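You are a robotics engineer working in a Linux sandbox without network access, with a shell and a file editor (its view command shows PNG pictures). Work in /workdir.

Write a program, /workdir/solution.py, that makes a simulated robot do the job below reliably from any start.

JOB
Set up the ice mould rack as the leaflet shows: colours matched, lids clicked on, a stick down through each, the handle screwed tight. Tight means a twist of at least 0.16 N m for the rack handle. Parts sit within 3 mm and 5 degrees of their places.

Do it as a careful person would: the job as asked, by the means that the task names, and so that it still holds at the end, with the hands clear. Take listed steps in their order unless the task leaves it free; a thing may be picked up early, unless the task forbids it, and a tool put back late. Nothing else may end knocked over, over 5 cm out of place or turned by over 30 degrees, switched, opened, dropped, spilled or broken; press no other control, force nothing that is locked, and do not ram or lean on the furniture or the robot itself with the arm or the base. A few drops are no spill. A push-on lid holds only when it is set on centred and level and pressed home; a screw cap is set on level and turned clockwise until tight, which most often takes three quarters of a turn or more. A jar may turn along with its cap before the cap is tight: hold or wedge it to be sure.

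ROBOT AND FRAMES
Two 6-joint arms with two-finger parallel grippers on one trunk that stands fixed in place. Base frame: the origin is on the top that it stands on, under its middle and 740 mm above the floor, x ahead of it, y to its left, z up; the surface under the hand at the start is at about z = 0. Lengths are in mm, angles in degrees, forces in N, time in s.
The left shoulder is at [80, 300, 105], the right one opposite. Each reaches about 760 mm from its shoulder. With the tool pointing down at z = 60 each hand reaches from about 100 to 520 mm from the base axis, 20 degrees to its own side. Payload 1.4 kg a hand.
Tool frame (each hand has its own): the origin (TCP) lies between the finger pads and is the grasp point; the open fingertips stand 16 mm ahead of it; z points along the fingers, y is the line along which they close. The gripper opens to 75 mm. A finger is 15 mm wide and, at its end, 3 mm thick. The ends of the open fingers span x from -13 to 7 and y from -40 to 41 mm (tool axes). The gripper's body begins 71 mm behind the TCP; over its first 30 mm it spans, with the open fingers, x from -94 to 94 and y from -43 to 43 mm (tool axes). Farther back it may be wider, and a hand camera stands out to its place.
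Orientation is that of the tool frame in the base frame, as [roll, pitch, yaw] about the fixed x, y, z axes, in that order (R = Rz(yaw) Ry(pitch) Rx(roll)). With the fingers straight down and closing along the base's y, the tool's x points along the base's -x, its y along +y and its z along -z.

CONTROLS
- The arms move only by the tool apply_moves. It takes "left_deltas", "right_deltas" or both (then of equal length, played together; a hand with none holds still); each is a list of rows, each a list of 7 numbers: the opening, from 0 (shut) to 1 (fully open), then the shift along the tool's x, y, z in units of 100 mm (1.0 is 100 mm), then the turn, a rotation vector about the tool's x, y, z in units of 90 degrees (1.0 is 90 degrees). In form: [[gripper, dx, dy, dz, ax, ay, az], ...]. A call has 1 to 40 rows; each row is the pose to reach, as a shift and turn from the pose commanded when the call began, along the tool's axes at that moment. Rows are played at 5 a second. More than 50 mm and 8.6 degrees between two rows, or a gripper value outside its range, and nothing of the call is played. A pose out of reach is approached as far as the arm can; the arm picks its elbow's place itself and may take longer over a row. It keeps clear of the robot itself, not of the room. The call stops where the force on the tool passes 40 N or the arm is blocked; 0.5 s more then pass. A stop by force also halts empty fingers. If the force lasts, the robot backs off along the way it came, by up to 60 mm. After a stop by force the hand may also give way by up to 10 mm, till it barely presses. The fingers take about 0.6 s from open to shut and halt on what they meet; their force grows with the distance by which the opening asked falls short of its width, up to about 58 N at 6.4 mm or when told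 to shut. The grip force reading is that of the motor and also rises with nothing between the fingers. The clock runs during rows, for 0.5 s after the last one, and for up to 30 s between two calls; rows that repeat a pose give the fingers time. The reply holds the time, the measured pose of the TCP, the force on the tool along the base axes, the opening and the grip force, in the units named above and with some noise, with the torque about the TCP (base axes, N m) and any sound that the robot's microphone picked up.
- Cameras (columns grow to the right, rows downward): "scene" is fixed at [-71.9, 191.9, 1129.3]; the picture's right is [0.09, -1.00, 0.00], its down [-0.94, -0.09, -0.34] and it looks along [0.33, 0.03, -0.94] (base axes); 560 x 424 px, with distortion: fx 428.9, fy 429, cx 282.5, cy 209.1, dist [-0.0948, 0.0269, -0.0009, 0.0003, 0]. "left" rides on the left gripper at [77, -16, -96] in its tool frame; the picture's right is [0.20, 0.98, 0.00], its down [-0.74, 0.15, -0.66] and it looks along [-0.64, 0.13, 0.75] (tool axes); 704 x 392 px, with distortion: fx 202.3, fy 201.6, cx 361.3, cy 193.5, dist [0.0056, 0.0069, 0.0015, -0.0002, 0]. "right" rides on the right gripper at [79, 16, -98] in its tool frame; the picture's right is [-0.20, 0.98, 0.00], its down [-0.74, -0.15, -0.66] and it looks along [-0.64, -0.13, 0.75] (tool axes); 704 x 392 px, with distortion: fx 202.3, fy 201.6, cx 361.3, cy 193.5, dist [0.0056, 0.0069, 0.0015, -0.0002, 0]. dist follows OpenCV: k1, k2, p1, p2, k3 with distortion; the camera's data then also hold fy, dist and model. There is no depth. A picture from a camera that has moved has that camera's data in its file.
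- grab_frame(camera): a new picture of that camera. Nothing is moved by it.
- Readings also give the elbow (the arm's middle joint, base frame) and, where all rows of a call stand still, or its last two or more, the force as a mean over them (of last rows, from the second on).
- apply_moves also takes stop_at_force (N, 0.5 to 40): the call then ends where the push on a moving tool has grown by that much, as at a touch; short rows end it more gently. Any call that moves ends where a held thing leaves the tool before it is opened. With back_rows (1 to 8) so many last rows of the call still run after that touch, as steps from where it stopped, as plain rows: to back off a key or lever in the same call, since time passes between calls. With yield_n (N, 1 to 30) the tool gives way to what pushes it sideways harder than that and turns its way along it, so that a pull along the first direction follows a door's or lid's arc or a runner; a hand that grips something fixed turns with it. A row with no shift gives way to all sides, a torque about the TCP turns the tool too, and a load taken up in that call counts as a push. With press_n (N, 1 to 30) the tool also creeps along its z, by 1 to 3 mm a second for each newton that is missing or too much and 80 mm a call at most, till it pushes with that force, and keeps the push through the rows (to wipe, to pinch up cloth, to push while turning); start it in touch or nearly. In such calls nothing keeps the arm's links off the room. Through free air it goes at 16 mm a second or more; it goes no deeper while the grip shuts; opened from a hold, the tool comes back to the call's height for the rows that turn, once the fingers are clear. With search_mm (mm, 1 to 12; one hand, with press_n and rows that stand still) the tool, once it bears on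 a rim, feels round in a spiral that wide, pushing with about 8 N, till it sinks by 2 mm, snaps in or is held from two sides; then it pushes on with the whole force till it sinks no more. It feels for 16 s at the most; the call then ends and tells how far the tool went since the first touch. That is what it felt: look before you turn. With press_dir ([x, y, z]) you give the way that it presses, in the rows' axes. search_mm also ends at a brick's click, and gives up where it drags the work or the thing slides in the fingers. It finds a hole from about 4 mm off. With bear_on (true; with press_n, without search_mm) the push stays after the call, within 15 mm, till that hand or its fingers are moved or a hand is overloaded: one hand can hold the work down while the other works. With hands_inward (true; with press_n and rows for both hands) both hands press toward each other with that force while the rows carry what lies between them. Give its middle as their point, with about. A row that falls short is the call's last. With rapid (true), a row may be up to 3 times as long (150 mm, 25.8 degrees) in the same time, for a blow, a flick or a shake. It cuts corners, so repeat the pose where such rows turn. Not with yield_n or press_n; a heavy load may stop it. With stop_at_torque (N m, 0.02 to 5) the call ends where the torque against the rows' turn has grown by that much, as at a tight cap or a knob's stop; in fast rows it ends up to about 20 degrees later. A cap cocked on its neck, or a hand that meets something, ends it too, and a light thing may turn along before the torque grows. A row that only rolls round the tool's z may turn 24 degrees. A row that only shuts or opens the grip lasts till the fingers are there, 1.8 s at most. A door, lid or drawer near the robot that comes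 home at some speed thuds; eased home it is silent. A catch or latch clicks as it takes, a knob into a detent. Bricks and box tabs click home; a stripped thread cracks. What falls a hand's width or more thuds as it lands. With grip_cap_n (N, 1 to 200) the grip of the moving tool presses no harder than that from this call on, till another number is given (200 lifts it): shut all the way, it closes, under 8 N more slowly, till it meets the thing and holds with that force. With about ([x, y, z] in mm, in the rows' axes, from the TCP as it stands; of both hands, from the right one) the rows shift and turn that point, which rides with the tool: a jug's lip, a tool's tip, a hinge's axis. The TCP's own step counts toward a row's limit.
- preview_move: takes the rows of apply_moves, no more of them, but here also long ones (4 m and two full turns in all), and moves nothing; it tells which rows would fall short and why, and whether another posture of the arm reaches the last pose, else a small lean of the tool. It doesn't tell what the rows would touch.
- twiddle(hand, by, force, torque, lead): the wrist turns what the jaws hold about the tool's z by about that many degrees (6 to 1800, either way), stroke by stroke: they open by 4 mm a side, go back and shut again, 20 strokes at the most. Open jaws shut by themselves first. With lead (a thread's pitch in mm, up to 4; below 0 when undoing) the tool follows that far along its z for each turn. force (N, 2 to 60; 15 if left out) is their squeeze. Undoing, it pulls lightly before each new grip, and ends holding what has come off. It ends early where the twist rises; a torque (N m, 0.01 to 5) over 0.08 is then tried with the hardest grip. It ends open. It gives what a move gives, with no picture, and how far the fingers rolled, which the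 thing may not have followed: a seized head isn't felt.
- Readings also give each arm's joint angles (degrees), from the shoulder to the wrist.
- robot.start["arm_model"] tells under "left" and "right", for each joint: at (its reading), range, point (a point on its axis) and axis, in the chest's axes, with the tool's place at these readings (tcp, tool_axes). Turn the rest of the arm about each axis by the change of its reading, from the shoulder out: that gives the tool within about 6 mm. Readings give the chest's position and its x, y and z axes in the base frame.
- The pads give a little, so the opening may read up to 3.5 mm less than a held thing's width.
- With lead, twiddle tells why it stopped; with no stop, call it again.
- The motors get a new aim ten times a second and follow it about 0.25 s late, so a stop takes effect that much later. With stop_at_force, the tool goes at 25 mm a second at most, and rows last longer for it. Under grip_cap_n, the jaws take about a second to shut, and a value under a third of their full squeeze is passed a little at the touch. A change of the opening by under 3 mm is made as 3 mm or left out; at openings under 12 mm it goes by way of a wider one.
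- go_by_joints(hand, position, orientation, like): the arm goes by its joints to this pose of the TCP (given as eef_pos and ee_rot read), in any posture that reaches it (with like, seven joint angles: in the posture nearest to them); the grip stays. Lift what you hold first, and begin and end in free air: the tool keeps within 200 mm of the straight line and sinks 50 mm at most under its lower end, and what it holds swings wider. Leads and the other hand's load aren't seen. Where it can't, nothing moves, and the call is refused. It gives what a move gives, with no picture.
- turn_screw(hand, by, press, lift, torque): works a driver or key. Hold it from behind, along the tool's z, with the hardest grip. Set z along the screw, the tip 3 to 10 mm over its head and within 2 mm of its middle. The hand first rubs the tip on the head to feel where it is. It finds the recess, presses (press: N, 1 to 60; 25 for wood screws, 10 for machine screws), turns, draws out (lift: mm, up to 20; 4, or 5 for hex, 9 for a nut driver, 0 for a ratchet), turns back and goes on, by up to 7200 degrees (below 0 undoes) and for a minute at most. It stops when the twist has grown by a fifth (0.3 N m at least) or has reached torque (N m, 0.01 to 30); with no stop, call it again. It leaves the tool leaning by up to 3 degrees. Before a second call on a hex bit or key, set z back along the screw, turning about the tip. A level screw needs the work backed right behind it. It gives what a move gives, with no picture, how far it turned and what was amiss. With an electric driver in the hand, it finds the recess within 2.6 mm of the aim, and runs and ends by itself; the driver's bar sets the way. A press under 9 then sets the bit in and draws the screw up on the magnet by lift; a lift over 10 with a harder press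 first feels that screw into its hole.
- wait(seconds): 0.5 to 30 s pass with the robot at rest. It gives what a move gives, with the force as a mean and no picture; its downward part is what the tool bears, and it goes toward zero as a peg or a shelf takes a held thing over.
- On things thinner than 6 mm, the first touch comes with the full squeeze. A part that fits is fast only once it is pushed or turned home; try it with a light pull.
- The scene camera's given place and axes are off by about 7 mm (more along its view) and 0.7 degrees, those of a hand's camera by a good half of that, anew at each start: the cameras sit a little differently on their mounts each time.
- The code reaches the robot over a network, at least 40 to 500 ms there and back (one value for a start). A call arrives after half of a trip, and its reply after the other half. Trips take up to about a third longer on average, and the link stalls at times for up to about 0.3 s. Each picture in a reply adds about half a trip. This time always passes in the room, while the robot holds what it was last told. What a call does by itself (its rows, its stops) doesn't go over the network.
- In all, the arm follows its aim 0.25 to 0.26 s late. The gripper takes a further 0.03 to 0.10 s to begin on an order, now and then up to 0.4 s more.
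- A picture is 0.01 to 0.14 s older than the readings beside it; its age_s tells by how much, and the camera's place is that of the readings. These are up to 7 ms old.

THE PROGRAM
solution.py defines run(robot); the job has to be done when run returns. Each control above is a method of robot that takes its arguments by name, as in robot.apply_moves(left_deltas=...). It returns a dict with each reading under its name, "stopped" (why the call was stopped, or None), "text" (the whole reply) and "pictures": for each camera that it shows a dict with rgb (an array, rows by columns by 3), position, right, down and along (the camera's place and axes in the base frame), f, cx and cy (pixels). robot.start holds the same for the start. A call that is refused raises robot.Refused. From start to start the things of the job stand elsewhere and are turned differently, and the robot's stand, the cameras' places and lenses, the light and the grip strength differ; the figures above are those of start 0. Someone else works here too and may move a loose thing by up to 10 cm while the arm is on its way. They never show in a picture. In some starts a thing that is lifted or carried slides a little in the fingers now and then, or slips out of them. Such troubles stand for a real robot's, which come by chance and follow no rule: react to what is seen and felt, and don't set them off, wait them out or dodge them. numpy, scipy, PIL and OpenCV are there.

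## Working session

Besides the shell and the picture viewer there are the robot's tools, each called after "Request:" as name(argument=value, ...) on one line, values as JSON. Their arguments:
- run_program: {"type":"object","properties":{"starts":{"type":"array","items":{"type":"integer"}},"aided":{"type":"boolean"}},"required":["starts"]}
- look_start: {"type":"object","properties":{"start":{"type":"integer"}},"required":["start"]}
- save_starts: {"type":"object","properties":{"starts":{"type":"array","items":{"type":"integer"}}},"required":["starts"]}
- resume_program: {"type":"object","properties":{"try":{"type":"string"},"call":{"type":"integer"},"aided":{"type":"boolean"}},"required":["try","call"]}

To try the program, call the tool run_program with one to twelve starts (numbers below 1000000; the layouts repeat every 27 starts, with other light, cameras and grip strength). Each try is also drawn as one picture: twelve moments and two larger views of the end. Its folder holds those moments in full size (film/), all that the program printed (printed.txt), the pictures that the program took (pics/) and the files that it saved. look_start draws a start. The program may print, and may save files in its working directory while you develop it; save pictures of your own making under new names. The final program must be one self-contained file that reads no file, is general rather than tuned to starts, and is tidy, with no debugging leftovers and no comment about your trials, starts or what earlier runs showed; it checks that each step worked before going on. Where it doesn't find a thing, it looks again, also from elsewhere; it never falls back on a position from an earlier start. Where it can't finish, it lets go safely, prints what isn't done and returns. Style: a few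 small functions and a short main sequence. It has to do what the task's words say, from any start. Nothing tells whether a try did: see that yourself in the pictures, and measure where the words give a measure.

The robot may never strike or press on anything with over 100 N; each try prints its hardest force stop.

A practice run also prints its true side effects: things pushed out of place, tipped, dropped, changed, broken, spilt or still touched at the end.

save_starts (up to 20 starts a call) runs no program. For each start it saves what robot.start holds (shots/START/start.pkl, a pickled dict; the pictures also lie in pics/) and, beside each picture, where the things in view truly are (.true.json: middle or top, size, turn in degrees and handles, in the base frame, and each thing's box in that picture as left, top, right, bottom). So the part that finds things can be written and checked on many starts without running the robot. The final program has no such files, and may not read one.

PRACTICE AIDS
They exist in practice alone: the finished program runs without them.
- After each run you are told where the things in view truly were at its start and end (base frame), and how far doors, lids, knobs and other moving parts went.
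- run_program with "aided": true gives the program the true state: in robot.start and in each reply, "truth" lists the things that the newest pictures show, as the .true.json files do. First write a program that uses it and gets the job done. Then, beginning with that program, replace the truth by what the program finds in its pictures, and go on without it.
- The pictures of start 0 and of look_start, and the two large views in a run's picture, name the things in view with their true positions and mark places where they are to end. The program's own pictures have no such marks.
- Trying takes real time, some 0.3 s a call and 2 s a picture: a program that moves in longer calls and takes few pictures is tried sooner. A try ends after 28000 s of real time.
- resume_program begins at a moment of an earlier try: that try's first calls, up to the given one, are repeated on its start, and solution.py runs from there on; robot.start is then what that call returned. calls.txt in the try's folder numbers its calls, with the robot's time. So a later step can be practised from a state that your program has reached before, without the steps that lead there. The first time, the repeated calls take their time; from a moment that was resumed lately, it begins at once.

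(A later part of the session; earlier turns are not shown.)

View /workdir/dev/a.png

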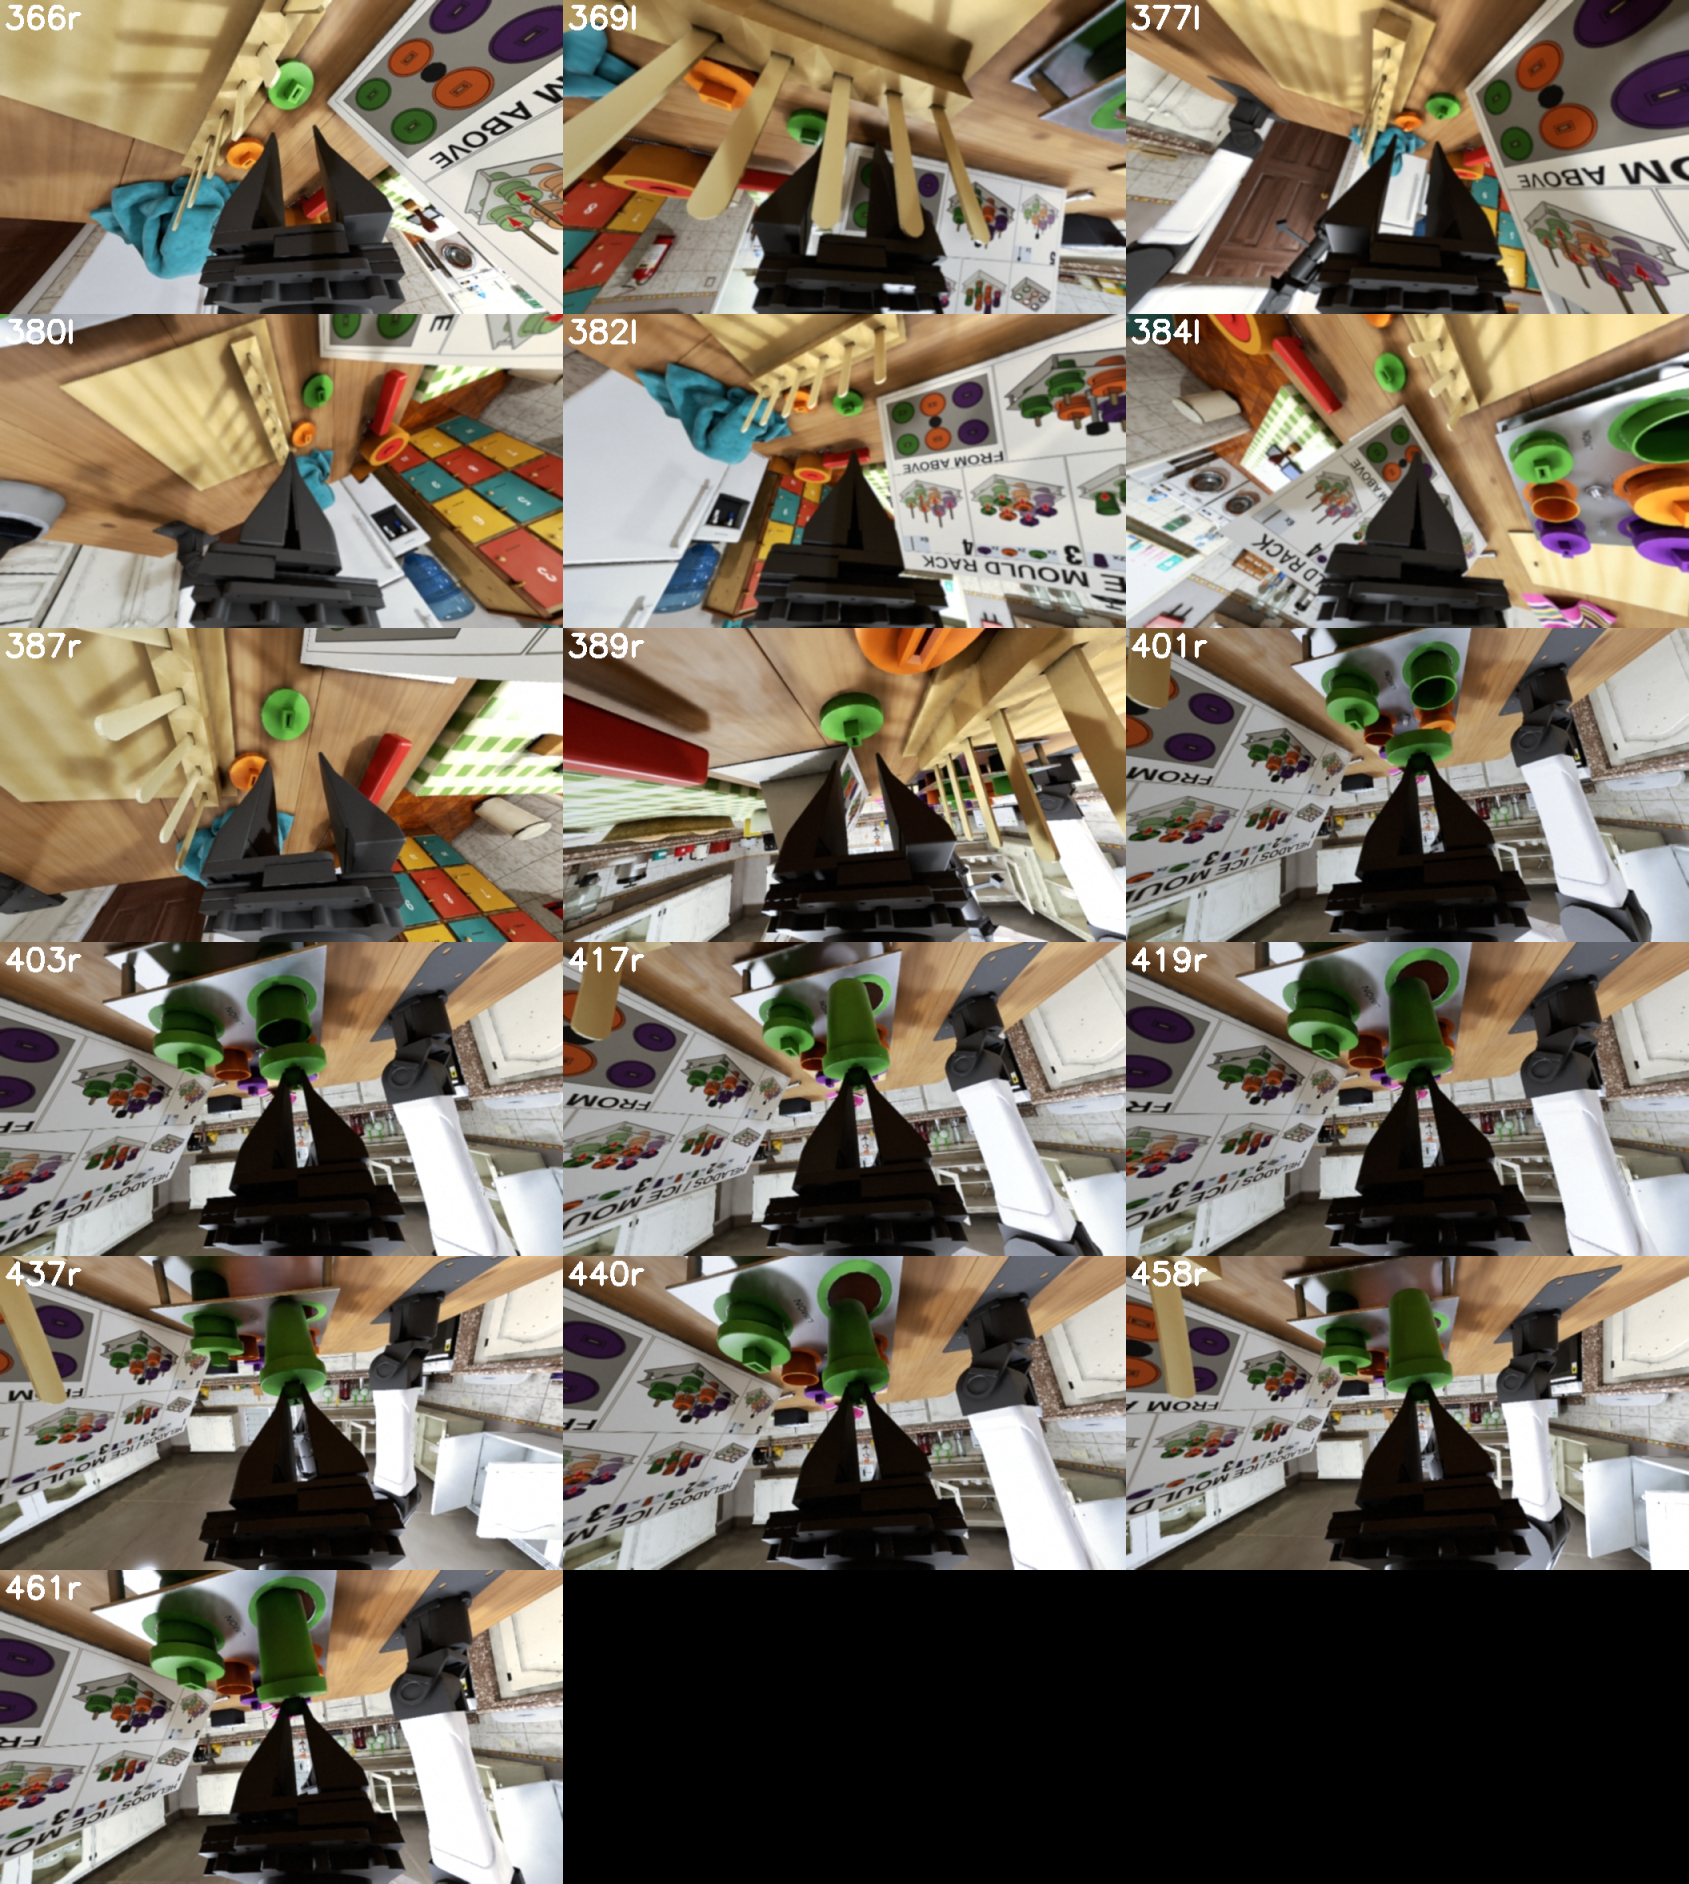

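```bash
cd /workdir/dev; wc -l src/*; cat src/n_job.py
```

```text
   196 src/a_geo.py
   200 src/b_view.py
    81 src/c_room.py
   242 src/d_arm.py
    64 src/e_plan.py
   425 src/f_things.py
   129 src/g_find.py
    68 src/h_table.py
   145 src/k_scene.py
    90 src/l_survey.py
   140 src/m_ways.py
   663 src/n_job.py
  2443 total


# ---------------------------------------------------------------- taking a part

def look_again(scene):
    """Looks over all the table for the parts that are missing."""
    scene.sweeps += 1
    views = [view for arm in scene.workers for view in sweep(scene, arm, DICE.uniform(-15, 15))]
    scene.update_holder(views)
    scene.update_parts(views, (PURPLE, ORANGE, GREEN, STEEL))
    log('swept', ' | '.join(f'{p} {p.middle.round().astype(int)} t{p.tilt:.0f} {p.score:.2f}' for p in scene.loose(scene.due())))


def relocate(scene, part, views):
    """Finds the things anew that lie round the place where a loose part was."""
    if isinstance(part, Stick):
        return scene.update_holder(views) if part.looks < 2 else look_again(scene)
    scene.update_parts(views, [part.colour], part.middle)
    log('relocated', ' | '.join(f'{p} {p.middle.round().astype(int)} t{p.tilt:.0f} {p.score:.2f}' for p in scene.loose() if p.colour == part.colour))


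def watch(scene, arm, view):
    """Makes sure that the loose parts near by are still where they were."""
    for part in scene.loose((Mould, Lid, Handle)):
        if part.score > SURE and np.linalg.norm((part.middle - view.tool[:3, 3])[:2]) < 220 and part is not arm.held and not part.checked:
            part.others = Obstacles(scene.solids(part))
            colouring = part.colouring(view)
            if colouring is not None and colouring < 0.1 and all(np.linalg.norm(part.middle - spot) > 20 for spot in scene.doubted):
                scene.doubted.append(part.middle)
                log('gone', part, part.middle, colouring)
                relocate(scene, part, [view] + scene.look_round(arm, part.middle))
                raise Trouble(f"the {part} seemed to be gone")


def sight(scene, part, view, *options):
    """Fits a loose part to a picture, a stick by way of its holder, and tells how well it matches."""
    if not isinstance(part, Stick):
        return scene.examine(part, [view], *options)
    if (score := scene.examine(scene.holder, [view])) < 0.6:
        score = scene.examine(scene.holder, [view])
    scene.examine(part, [view], None, (3, 2))
    return score


def check(scene, arm, part, R=None):
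    """Looks at a loose part from near by, and all round it if it is not as expected."""
    azimuth = heading(part.middle - arm.base)
    if isinstance(part, Stick) and R is not None:
        R = leaning(azimuth, 10, wrap(heading(part.place[:3, 1]) - azimuth, 180))
    R = leaning(azimuth, 10) if R is None else R
    view, before = scene.look_at(arm, apply(part.place, part.focus * Z), R, part=part), part.place
    part.score = sight(scene, part, view)
    log('check', part, part.middle, part.tilt, part.score)
    enough = 0.65 - 0.07 * min(part.looks, 3)
    if part.score <= min(enough, 0.5):
        part.place = part.place if isinstance(part, Stick) else before
        views = [view] + scene.look_round(arm, part.middle)
        part.score = 0 if isinstance(part, Stick) else scene.examine(part, views)
        log('check again', part, part.middle, part.tilt, part.score)
        if part.score <= enough:
            part.looks += 1
            return relocate(scene, part, views)
        view = max(views, key=part.agreement)
    part.checked = True
    part.orient(view)
    scene.table.forget(Obstacles(part.solids()))
    watch(scene, arm, view)


def pick(scene, arm, part, grasp, tool):
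    """Takes a part and lifts it."""
    grip, part.checked = inv(tool) @ part.place, False
    scene.go(arm, up(part.rises[0]) @ tool)
    view, before = arm.look(), part.place
    score = sight(scene, part, view, np.minimum(part.freedom(), [4, 4, 1.5, 1.5, 1.5, 4]), (5, 3, 2), None, -9)
    log('hover', part, gap(before, part.place), score)
    if score < 0.25:
        part.place = before
        if part.colouring(view) is not None:
            raise Trouble(f"the {part} is not where it was")
    if isinstance(part, Stick):  # seen edge-on, its distance shows badly
        farther = gap(before, part.place)[0]
        part.place = part.place @ shift((np.clip(0.4 * farther, -1.5, 1.5) - farther) * X)
    tool, out = part.place @ inv(grip), pull(scene, part)
    arm.straight(up(8) @ tool)
    arm.settle(up(8) @ tool)
    arm.straight(up(-2 * isinstance(part, Lid)) @ tool, free=False)
    arm.shut(grasp.squeeze)
    log('shut', arm.width, grasp.width, gap(arm.tool, tool), arm.force)
    if isinstance(part, Lid) and abs(arm.width + grasp.width - 30.5) < 3.5:
        grip = grip @ pose(spin(Z, 90))
    elif abs(arm.width - grasp.width + 1) > 3.5 or arm.width < 0.6:
        arm.open(grasp.opening)
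        arm.straight(up(part.rises[0]) @ arm.tool)
        if isinstance(part, Stick):
            look_again(scene)
        raise Trouble(f"the {part} was not caught")
    arm.held, arm.slipped, arm.grip = part, False, nudged(np.eye(4), gap(arm.tool, tool) * (1, 0, not isinstance(part, Lid), 0, 1, 0)) @ grip
    if out.any():
        arm.straight(shift(out + 3 * Z) @ tool, free=False)
    arm.straight(shift(out + part.rises[0] * Z) @ tool)
    if isinstance(part, Stick):
        draw_out(arm, tool)


def draw_out(arm, tool):
    """Takes a stick clear of its slot, or puts it back if the holder weighs on it."""
    log('drawn out', (arm.tool - tool)[2, 3], arm.force)
    if (arm.tool - tool)[2, 3] < Stick.rises[0] - 5:
        arm.straight(tool, free=False)
        let_go(arm, tool @ arm.grip)
        raise Trouble("the stick has jammed in its holder")
    with suppress(NoWay):
        arm.straight(up(8) @ arm.tool)


def feel_grip(scene, arm, view, share=1.0):
    """Corrects where the held part sits in the fingers, trying wide turns and slides where a small correction does not fit."""
    part = arm.held
    old = arm.grip  # dbg
    score = scene.examine(part, [view], np.multiply(part.slip, share), (8, 5, 3, 2), view.tool)
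    if score < 0.45:
        fitted = part.place
        part.search(view, view.tool @ pose(spin(Y, np.arange(-40, 41, 2)), np.outer(range(-12, 7, 3), arm.grip[:3, 2])[:, None]).reshape(-1, 4, 4) @ arm.grip)
        wide = scene.examine(part, [view], part.slip, (5, 3, 2), view.tool)
        log('wide', score, wide, gap(np.eye(4), inv(view.tool) @ part.place @ inv(old)))
        if wide < score + 0.2:
            part.place = fitted
    arm.grip = inv(view.tool) @ part.place
    log('in hand', gap(np.eye(4), arm.grip @ inv(old)), score)


def let_go(arm, place):
    part, arm.held = arm.held, None
    part.place, part.oriented, part.misses = place, False, 0
    arm.push((0, 0, 0), 0)
    arm.open(min(arm.width + 17, 75))
    with suppress(Trouble):
        arm.straight(up(part.rises[0]) @ arm.tool)


def touch_down(scene, arm, tool):
    """Brings the held part down on the table, after a look at the spot."""
    part = arm.held
    watch(scene, arm, scene.look_at(arm, (tool @ arm.grip)[:3, 3], tool[:3, :3], 150))
    scene.go(arm, up(part.rises[0]) @ tool)
    arm.straight(up(-2) @ tool, free=False, mm=7)
    log('touch down', part, (tool @ arm.grip)[:3, 3], gap(arm.tool, tool), arm.force)


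def plan_swing(scene, arm):
    """Tool poses that swing round the knob of the held handle while its foot stands on the table, or None."""
    knob, lean, share = apply(arm.grip, KNOB * Z), lean_of(arm.grip), np.linspace(0, 1, 9)
    grips = pinch(KNOB, 0, lean + (-22 - lean) * share) @ shift(-knob)
    spots = np.reshape([spot for spot in free_spots(scene, arm.held, 25) if not spot[2] and spot[0] > 20], (-1, 1, 1, 1, 3))
    tilts = np.outer((-4, 0, 4), 1 - share) - 4 * share
    tools = (pose(spin(Z, ANY_WAY)[:, None, None] @ spin(Y, tilts), spots) @ grips).reshape(-1, len(share), 4, 4)
    q = arm.joints_for(np.concatenate([tools, up(25) @ tools[:, ::8]], 1))
    tools, q = (column[slack(q).min(1) > 4] for column in (tools, q))
    room = arm.room(q[:, :9:4], scene.obstacles(arm), arm.width).min(1) if len(tools) else np.zeros(1)
    if room.max() < 4:
        return None
    q, ahead = q[:, 0], tools[:, 0, 2, 2]
    cost = 4 * ramp(room, 16, 4) + 99 * (room < 4) + abs(q[:, 4:]).sum(1) / 60 + ramp(abs(q[:, 2] - 105), 35, 70) + abs(q[:, 0] - arm.q[0]) / 300 - 6 * ahead
    cost += 2 * ramp(arm.own_room(q, arm.width, arm.carried), 50, 10) + np.minimum(shunning(tools[:, 0], arm.held.failures), 9)
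    log('swing', lean, (tools[cost.argmin(), 0] @ arm.grip)[:3, 3], tilt_of(tools[cost.argmin(), 0] @ pose(DOWN)), q[cost.argmin()], room[cost.argmin()])
    return tools[cost.argmin()]


def swing(scene, arm, tools):
    """Stands the handle on the table, swings the loosened fingers round its knob till they hold it from above, and looks how they do."""
    part, knob = arm.held, apply(arm.grip, KNOB * Z)
    part.failures.append(tools[0])
    touch_down(scene, arm, tools[0])
    arm.push(knob, 5)
    arm.shut(13)
    tools = shift((arm.tool @ arm.grip - tools[0] @ arm.grip)[:3, 3]) @ tools
    log('stands', apply(arm.tool, arm.grip[:3, 3]), arm.force)
    sunk = 0
    with suppress(NoWay):
        for tool in tools:
            arm.send(along([arm.aim, arm.loaded(arm.joints_for(up(-sunk) @ tool), knob, 7)], 12, 3))
            sunk = (apply(tool, knob) - apply(arm.tool, knob))[2]
            log('   swung', apply(arm.tool, knob) - apply(tool, knob), arm.force, arm.width)
            if sunk > 10:
                break
    arm.shut(part.squeeze)
    arm.straight(up(25) @ arm.tool)
    view = arm.look()
    x, z, lean = grid(range(-3, 7, 3), range(0, 10, 3), range(-90, 10)).reshape(-1, 3).T
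    part.search(view, view.tool @ shift(np.outer(x, X) + np.outer(z, Z)) @ inv(pinch(KNOB, 0, lean)))
    log('found', lean_of(inv(view.tool) @ part.place), apply(inv(view.tool) @ part.place, 105 * Z))
    scene.examine(part, [view], part.slip, (5, 3, 2, 2), view.tool)
    arm.grip = inv(view.tool) @ part.place
    log('fitted', lean_of(arm.grip), apply(arm.grip, 105 * Z), arm.grip[:3, 3])


def upright(scene, arm):
    """Gets the knob of the held handle into the fingers from above. One that keeps missing the stud is stood on the table and looked at again."""
    part = arm.held
    for again in (part.misses == 6, False):
        if -76 < lean_of(arm.grip) < 30 and (again or not part.goes_home(arm.grip, arm.width)) and (tools := plan_swing(scene, arm)) is not None:
            swing(scene, arm, tools)


# ---------------------------------------------------------------- putting a part in the rack

FACE = 18  # the steps of a stroke from one of the knob's ten faces to the next
BESIDE = 38.0  # how far along the rack from the stud its top is bare, with the most room between the lids
OVERSHOT = 2.1  # how much farther from the camera the socket is made out than it is
TRIES = np.array([(0, 0), (0, 0), (3, 0), (-3, 0), (0, 2.3), (0, -2.3), (0, 0), (6, 0), (-6, 0)])  # where to aim after so many misses, along the tool's x and y


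def track_rack(scene, arm, view):
    """Corrects where the rack is, and looks round for it if it is not there."""
    old = scene.rack.place  # dbg
    score = scene.examine(scene.rack, [view])
    log('rack', gap(old, scene.rack.place), score)
    if score < 0.3:
        tops = [80 * (hole in scene.seated(Lid)) or 74 * (hole in scene.seated(Mould)) for hole in range(6)]
        views = scene.look_round(arm, scene.rack.middle)
        scene.move(scene.rack, max((search_rack(view, tops) for view in views), key=lambda found: found[0])[1])
        scene.examine(scene.rack, views)
        raise Trouble("the rack has been moved")


def hover(scene, arm, tool, sign):
    """Brings the held part over the place of its release; a stick or the handle so that the camera has its foot against something plain."""
    over = up(arm.held.rises[1]) @ tool
    if isinstance(arm.held, Handle):
        return scene.go(arm, shift(BESIDE * arm.side * scene.rack.place[:3, 1]) @ over)
    if isinstance(arm.held, Stick):
        foot, eye = apply(over, [arm.grip[:3, 3], arm.mount()[:3, 3]])
        back = (foot - eye) * (1, 1, 0) * (foot[2] - Lid.seat - Lid.rim[1]) / (foot - eye)[2]
        for side in np.array([-17, 17]) * arm.side * sign:
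            with suppress(NoWay):
                return scene.go(arm, shift(back + side * unit(over[:3, 1] * (1, 1, 0))) @ over)
    scene.go(arm, over)


def look_over(scene, arm, tool):
    """Looks at the held part over its place, and corrects the grip. A marked turn of a stick has to show against two backgrounds."""
    part, grip, fits = arm.held, arm.grip, []
    while not fits or isinstance(part, Stick) and len(fits) < 2 and fits[0][0] > 2.5:
        arm.grip = grip
        hover(scene, arm, tool, (-1) ** (part.misses + len(fits)))
        feel_grip(scene, arm, view := arm.look(), 0.4 if isinstance(part, Handle) else 1)
        fits.append((np.linalg.norm(gap(grip, arm.grip)[3:]), arm.grip))
    turn, arm.grip = min(fits, key=lambda fit: fit[0])
    if isinstance(part, Stick) and turn > 5 and not part.misses:  # to the camera, a slide looks like a turn
        arm.grip, part.misses = grip, 1
        raise Trouble("the stick may have slid in the fingers")
    if turn > 8:
        raise Trouble(f"the {part} has turned in the fingers")
    return view


def aim_at(scene, arm, hole, place):
    """Brings the held part over a hole, looks at both, and gives the tool's pose for the part's release there."""
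    part, turned, tool = arm.held, scene.rack.place[:3, :3].T @ place[:3, :3], place @ inv(arm.grip)
    view = look_over(scene, arm, tool)
    old = scene.rack.place  # dbg
    score = scene.examine(scene.rack, [view], [3, 3, 0.01, 0.01, 0.01, 0.7], (4, 3, 2))
    log('rack near', gap(old, scene.rack.place), score)
    if score < 0.3:
        raise Trouble("the rack is not where it was")
    spot = scene.rack.seat_for(hole, part.release)[:3, 3]
    if isinstance(part, Stick):
        lid = scene.seated(Lid)[hole]
        if scene.examine(lid, [view], [1.5, 1.5, 0.3, 1, 1, 0.01], (4, 3, 2)) > 0.4:
            log('slot', apply(lid.place, lid.height * Z) - spot, lid.tilt)
            spot[:2] = apply(lid.place, lid.height * Z)[:2]
    log('truly', part.middle, truths(part.middle))
    return pose(scene.rack.place[:3, :3] @ turned, spot + TRIES[part.misses % len(TRIES)] @ unit(tool[:3, :2].T * (1, 1, 0))) @ inv(arm.grip)


def foot_height(arm):
    return (arm.tool @ arm.grip)[2, 3]


def feed(arm, tool, touch, end):
    """Lines the held part's foot up over the height at which it may touch, and lowers it step by step. Tells whether it has got to the end."""
    foot, spot = arm.grip[:3, 3], (tool @ arm.grip)[:3, 3]
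    aim, last = up(-spot[2]) @ tool, np.inf
    arm.straight(up(touch + 13) @ aim)
    arm.settle(up(touch + 13) @ aim, foot)
    for height in np.arange(touch + 7, end - 9, -5):
< truncated lines 302-347 >
... for mould in scene.seated(Mould).values() if np.linalg.norm((mould.middle - foot)[:2]) < 10]
    spare = np.minimum(slack(q), arm.room(q, scene.obstacles(arm, *under), arm.width) + 3).min(1)
    if spare.max() < 0.5:
        return feed(arm, tool, Lid.seat + 4, Lid.seat)
    first, *rest = ways[(np.minimum(spare, 5) + DICE.uniform(0, 1, len(ways)) - 9 * (spare < 0.5)).argmax()]
    arm.straight(first)
    arm.settle(first, arm.grip[:3, 3])
    for T in rest:
        arm.straight(T, free=False, mm=4)
    log('hooked', apply(arm.tool, arm.grip[:3, 3]) - foot, arm.force, spare.round())


def put_lid(scene, arm, tool):
    """Sets a lid on its mould and, unless it sits cocked there, presses it till it clicks."""
    foot, arm.heard = arm.grip[:3, 3], ""
    hook(scene, arm, tool)
    off = apply(arm.tool, foot) - apply(tool, foot)
    for newtons in range(8, 39, 6) if off[2] + 0.5 * np.hypot(*off[:2]) < 5.5 else ():
        if "snap" in arm.heard or arm.force[2] > 33 or foot_height(arm) < Lid.seat - 20:
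            break
        arm.push(foot, newtons)
    log('pressed', apply(arm.tool, foot) - apply(tool, foot), arm.force)
    if "snap" not in arm.heard:
        return False
    with suppress(Trouble):  # the fingertips come off the lid, so that they do not turn it as they open
        arm.push(foot, 0)
        arm.straight(pose(tool[:3, :3], arm.tool[:3, 3] + 3 * Z), free=False)
    log('eased', gap(tool, arm.tool), arm.force)
    return True


def put_stick(scene, arm, tool):
    """Feeds a stick into its slot, and lets it slide down till the fingers shut on nothing above it."""
    if not feed(arm, tool, Lid.seat + Lid.height, Stick.release + 5):
        return False
    opening = arm.width + 15
    for _ in range(5):
        arm.open(opening)
        arm.straight(up(max(Stick.seat + Stick.height + 20 - arm.tool[2, 3], 0)) @ arm.tool)
        arm.shut(arm.squeeze)
        log('slid', arm.width)
        if arm.width < 0.6:
            break
        arm.straight(up(-12) @ arm.tool, free=False)
    return True


def stroke(arm, tool, knob):
    """The joint angles, two degrees apart, of the longest clockwise stroke about the knob that passes this tool pose; and where it does."""
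    axis = shift(*apply(tool, knob)[:2], 0)
    q = arm.joints_for(axis @ pose(spin(Z, np.arange(180, -181, -2))) @ inv(axis) @ tool)
    free = np.r_[(slack(q[:-1]) > 2) & (abs(np.diff(q, axis=0)).max(1) < 12) & (arm.own_room(q[:-1], 46) > 6), False]
    first = last = 90
    while free[last + 1] and last < 144:
        last += 1
    while first and free[first - 1] and last - first < 90:
        first -= 1
    log('strokes', first, last)
    return q[first:last + 1], 90 - first


def tighten(arm, tool):
    """Screws the handle down stroke by stroke, bearing on it so that the rack stays put. Tells whether it has got tight."""
    knob = apply(arm.grip, KNOB * Z)
    q, at = stroke(arm, tool, knob)
    turned = careful = snug = 0
    for _ in range(40):
        twist = 0
        with suppress(Trouble):
            while at < len(q) - 1 and twist < TIGHT and snug < 30:
                step = min(1 if turned < careful else 6, len(q) - 1 - at)
                at, turned = at + step, turned + 2 * step
                arm.send(along([arm.aim, arm.loaded(q[at] + np.clip(8 * (q[at] - arm.q), -arm.PLAY, arm.PLAY), knob, 9)], 25, 7))
                twist = arm.reply[arm.hand + "_ft_torque"][2]
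                careful, snug = turned + 30 if twist > 0.16 else careful, snug + 2 * step if twist > 0.24 else 0
                if twist > 0.16 or at == len(q) - 1:  # dbg
                    log('turn', turned, twist, rotvec(arm.tool[:3, :3] @ arm.tool_at(arm.aim)[:3, :3].T)[2], apply(arm.tool, knob) - apply(tool, knob), arm.force, arm.width)
        tight, snug = twist >= TIGHT or snug >= 30, 0
        if (tight and turned > 360) or turned > 2500:
            return tight
        arm.push(knob, 0)
        arm.open(46)
        back = at % FACE if at >= FACE else 0
        arm.follow(q[back:at + 1:3][::-1], free=False)
        arm.shut(Handle.squeeze)
        at, arm.slipped = back, False
        if arm.width < 20:
            raise Trouble("the handle has not stayed on the stud")
    return False


def put_handle(scene, arm, tool):
    """Sets the handle's socket on the stud, and screws it tight."""
    tool = shift(OVERSHOT * unit((tool @ (arm.grip - arm.mount()))[:3, 3] * (1, 1, 0))) @ tool
    feed(arm, tool, Rack.stud_top - 1, Handle.seat - 1)
    log('on stud', foot_height(arm), truths(scene.rack.middle))
    if abs(foot_height(arm) - Handle.release) > 3.5:
        return False
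    arm.held.tight = tighten(arm, up(foot_height(arm) - Handle.release) @ tool)
    return True


def shown_seated(scene, part, views):
    """Whether the pictures show a part at its place in the rack."""
    seat, score = part.place, scene.examine(part, views, [1.5, 1.5, 2, 1, 1, 0.01])
    log('PLACED', part, part.hole, gap(seat, part.place), score, truths(part.middle))
    part.place = seat
    return score > 0.5


def confirm(scene, arm, part):
    """Makes sure by sight that a part is where it has been put in the rack."""
    if not shown_seated(scene, part, [scene.look_at(arm, apply(part.place, part.height * Z), arm.tool[:3, :3])]):
        if not shown_seated(scene, part, views := scene.look_round(arm, part.middle)):
            look_for(scene, part, views)
            raise Trouble(f"the {part} is not in its place")


def look_for(scene, part, views):
    """Finds a part that has got away: a mould or a stick may have fallen into its place."""
    part.hole, lost = None, part.place
    for hole in scene.free_holes(part) if isinstance(part, (Mould, Stick)) and type(part) is scene.due() else ():
        part.hole, part.place = hole, scene.rack.seat_for(hole, part.seat)
        if np.linalg.norm((part.place - lost)[:2, 3]) < 30 and shown_seated(scene, part, views):
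            return
    scene.things.remove(part)
    scene.update_parts(views, [part.colour], lost[:3, 3])


@contextmanager
def bound_for(part, tool):
    """Notes a tool pose that turns out to be out of the arm's way, so that another one is chosen."""
    try:
        yield
    except NoWay:
        part.failures.append(tool)
        raise


def deliver(scene, arm, wanted):
    """Puts the held part in the rack, or on the table for another grip."""
    part = arm.held
    if type(part) is scene.due() is Handle and arm.width > 20 and np.isfinite(home_costs(scene, part, [6])[0, scene.workers.index(arm), 0]):
        upright(scene, arm)
    hole, tool = destination(scene, arm, wanted)
    if hole is not None:
        with bound_for(part, tool):
            view = scene.look_at(arm, (scene.rack.middle + scene.rack.seat_for(hole, 48)[:3, 3]) / 2, tool[:3, :3], 140)
        track_rack(scene, arm, view)
    else:
        view = arm.look()
    if not isinstance(part, Stick):
        feel_grip(scene, arm, view)
    hole, tool = destination(scene, arm, hole)
    log('deliver', part, hole, arm.joints_for(tool))
    with bound_for(part, tool):
        if hole is None:
            touch_down(scene, arm, tool)
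            return let_go(arm, tool @ arm.grip)
        place = tool @ arm.grip
        if part.misses in part.doubts:
            with suppress(NoWay):
                feel_length(scene, arm, tool)
        tool = aim_at(scene, arm, hole, place)
        if not {Mould: put_mould, Lid: put_lid, Stick: put_stick, Handle: put_handle}[type(part)](scene, arm, tool):
            part.misses += 1
            arm.straight(up(part.release + part.rises[1] - foot_height(arm)) @ arm.tool)
            raise Trouble(f"the {part} did not go in")
    part.hole = hole
    let_go(arm, up(part.seat - part.release) @ tool @ arm.grip)
    if not isinstance(part, Handle):
        confirm(scene, arm, part)


def set_aside(scene, arm):
    """Lets go of the held part on a free spot of the table: at rest if the grip allows that, else as low as it does."""
    tools = []
    with suppress(Trouble):
        tools.append(destination(scene, arm, None, home=False)[1])
    for spot in free_spots(scene, arm.held, 42):
        tool = pose(leaning(heading(spot - arm.base), 0), spot)
        balls = moved_balls(tool, np.r_[arm.carried, FINGER])
        tools.append(up(spot[2] - (balls[:, 2] - balls[:, 3]).min() + 3) @ tool)
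    for tool in tools:
        with suppress(NoWay):
            touch_down(scene, arm, tool)
            return let_go(arm, tool @ arm.grip)


# ---------------------------------------------------------------- the job

FAULTS = (Trouble, ValueError, LookupError)  # the last two come from pictures that show too little to reckon with


def draw_aside(scene, part):
    """Draws the rack by its stud a little away from a part that lies half under it."""
    rack = scene.rack
    side = apply(inv(rack.place), part.middle)[:2] / rack.bulk[0][:2]
    away = -rack.place[:3, abs(side).argmax()] * np.sign(side[abs(side).argmax()])
    others = np.vstack([moved_balls(other.place, other.balls) for other in scene.loose() if other is not part] + [(0, 0, 0, 52)])
    rooms = Obstacles(rack.solids()).apart(moved_balls(pose(p=np.outer(range(42 - scene.drawn), -away)), others))
    drag = away * np.cumprod(rooms[1:] >= min(rooms[0], 3)).sum()
    ways = [(*accesses(arm, [rack.by_stud], rack.place, [0 * Z, 30 * Z, drag, drag + 30 * Z], scene.obstacles(arm, rack)), arm) for arm in scene.workers]
    cost, (tool,), arm = min(ways, key=lambda way: way[0])
    log('draw', part, drag, cost, arm.hand)
    scene.drawn += max(int(np.linalg.norm(drag)), 15)
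    if np.isfinite(cost) and drag.any():
        arm.opening, before = rack.by_stud.opening, rack.place
        track_rack(scene, arm, scene.look_at(arm, rack.middle, tool[:3, :3]))
        tool = rack.place @ inv(before) @ tool
        scene.go(arm, up(30) @ tool)
        arm.straight(tool, free=False)
        arm.shut(rack.by_stud.squeeze)
        start = arm.tool
        arm.haul(shift(drag) @ start)
        log('drawn', arm.width, gap(arm.tool, shift(drag) @ tool), arm.force)
        scene.move(rack, shift((arm.tool - start)[:3, 3] * (1, 1, 0)) @ rack.place)
        arm.push((0, 0, 0), 0)
        arm.open(rack.by_stud.opening)
        arm.straight(up(30) @ arm.tool)
        track_rack(scene, arm, scene.look_at(arm, rack.middle, tool[:3, :3]))
        check(scene, arm, part)


def shove(scene, part, arm, tool, push):
    """Pushes a part along the table with the shut fingers, and looks where it has got to."""
    log('shove', part, part.middle, arm.hand, tool[:3, 3], push)
    part.failures.append(tool)
    arm.shut(10)
    scene.go(arm, up(45) @ tool)
    arm.straight(tool, free=False)
    part.place = shift(push) @ part.place
    arm.straight(shift(push + 8 * unit(push)) @ tool, free=False, mm=6)
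    arm.straight(up(45) @ arm.tool)
    relocate(scene, part, scene.look_round(arm, part.middle))


def advance(scene):
    """Takes one step toward having the parts that are due in the rack, after freeing those that lie in it."""
    scene.daring, racked = 0, Obstacles(scene.rack.solids())
    for part in scene.loose(Plastic):
        if part.score > SURE and scene.drawn < 30 and part.middle[2] < 35 and racked.distance(part.middle, 30) < 22:
            if not np.isfinite(grasp_costs(scene, part, [part.place])).any():
                return draw_aside(scene, part)
    wanted = [part for part in scene.loose((Lid, Handle)) if ill_placed(scene, part)][:1] or [part for part in scene.loose(scene.due()) if scene.free_holes(part)]
    sure = [part for part in wanted if part.score > SURE or part.checked]
    unchecked = sorted((part for part in wanted if not part.checked and part.looks < 3), key=lambda part: part.looks - part.score)
    way = choose(scene, sure) if sure else None
    if way is None and unchecked:
        part = unchecked[0]
        part.looks += 1
        return check(scene, sorted(scene.workers, key=lambda arm: np.linalg.norm(part.middle - arm.base))[-(part.looks == 2)], part)
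    if way is None and sure:
        scene.daring = 4
        way = choose(scene, sure)
    if way is None:
        log('no way', *[f'{p} {p.middle}' for p in sure])
        scene.daring = 0
        for part in sure:
            if not isinstance(part, Stick) and (plan := plan_shove(scene, part)):
                return shove(scene, part, *plan)
        return look_again(scene)
    part, arm, grasp, hole = way
    log('choose', part, part.middle, part.tilt, arm.hand, part.grasps.index(grasp), hole)
    tool = reach(scene, arm, part, part.place, part.rises[0], [grasp])[1][0]
    part.failures.append(tool)
    arm.opening = grasp.opening
    if part.checked:
        pick(scene, arm, part, grasp, tool)
        deliver(scene, arm, hole)
    else:
        check(scene, arm, part, tool[:3, :3])
        part.failures.pop()


def recover(scene):
    """Makes sure of what the hands hold after something has gone wrong, and looks for what they have lost."""
    for arm in scene.workers:
        if arm.held and not arm.slipped:
            arm.shut(arm.squeeze)
        if arm.held and (arm.slipped or arm.width < 0.6):
            part, spot = arm.held, arm.tool[:3, 3]
            log('LOST', part, spot, arm.width)
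            let_go(arm, arm.tool @ arm.grip)
            look_for(scene, part, scene.look_round(arm, spot))


def assemble(scene):
    """Puts all the parts in the rack, in the leaflet's order."""
    done = vain = 0
    while scene.due() and vain < 24 and scene.sweeps < 4:
        checkpoint(scene)
        try:
            holding = [arm for arm in scene.workers if arm.held]
            deliver(scene, holding[0], None) if holding else advance(scene)
        except FAULTS:
            log('TROUBLE', trouble_text())
            vain += 1
            with suppress(*FAULTS):
                recover(scene)
        vain += 1
        if done < (count := len(scene.things) - len(scene.loose(Thing))):
            done, vain, scene.sweeps = count, 0, 0


def retire(scene):
    """Leaves what a hand still holds on the table, takes the hands clear, and tells what is not done."""
    for arm in scene.workers:
        with suppress(*FAULTS):
            if arm.held:
                set_aside(scene, arm)
        with suppress(*FAULTS):
            scene.park(arm)
    missing = [f"{count - len(scene.seated(kind))} x {kind.__name__.lower()}" for kind, count in JOB.items() if len(scene.seated(kind)) < count]
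    missing += ["tightening the handle" for handle in scene.seated(Handle).values() if not handle.tight]
    print("Not done: " + ", ".join(missing) if missing else "The rack is set up.")


def run(robot):
    robot = Spy(robot)  # dbg
    scene = Scene(robot)
    try:
        survey(scene)
        brief(scene)  # dbg
        assemble(scene)
    except FAULTS as fault:
        log('FAULT', trouble_text())
        print(f"Stopped: {fault}.")
    checkpoint(scene)
    retire(scene)
    log('ALL DONE' if scene.due() is None else 'GAVE UP')
```

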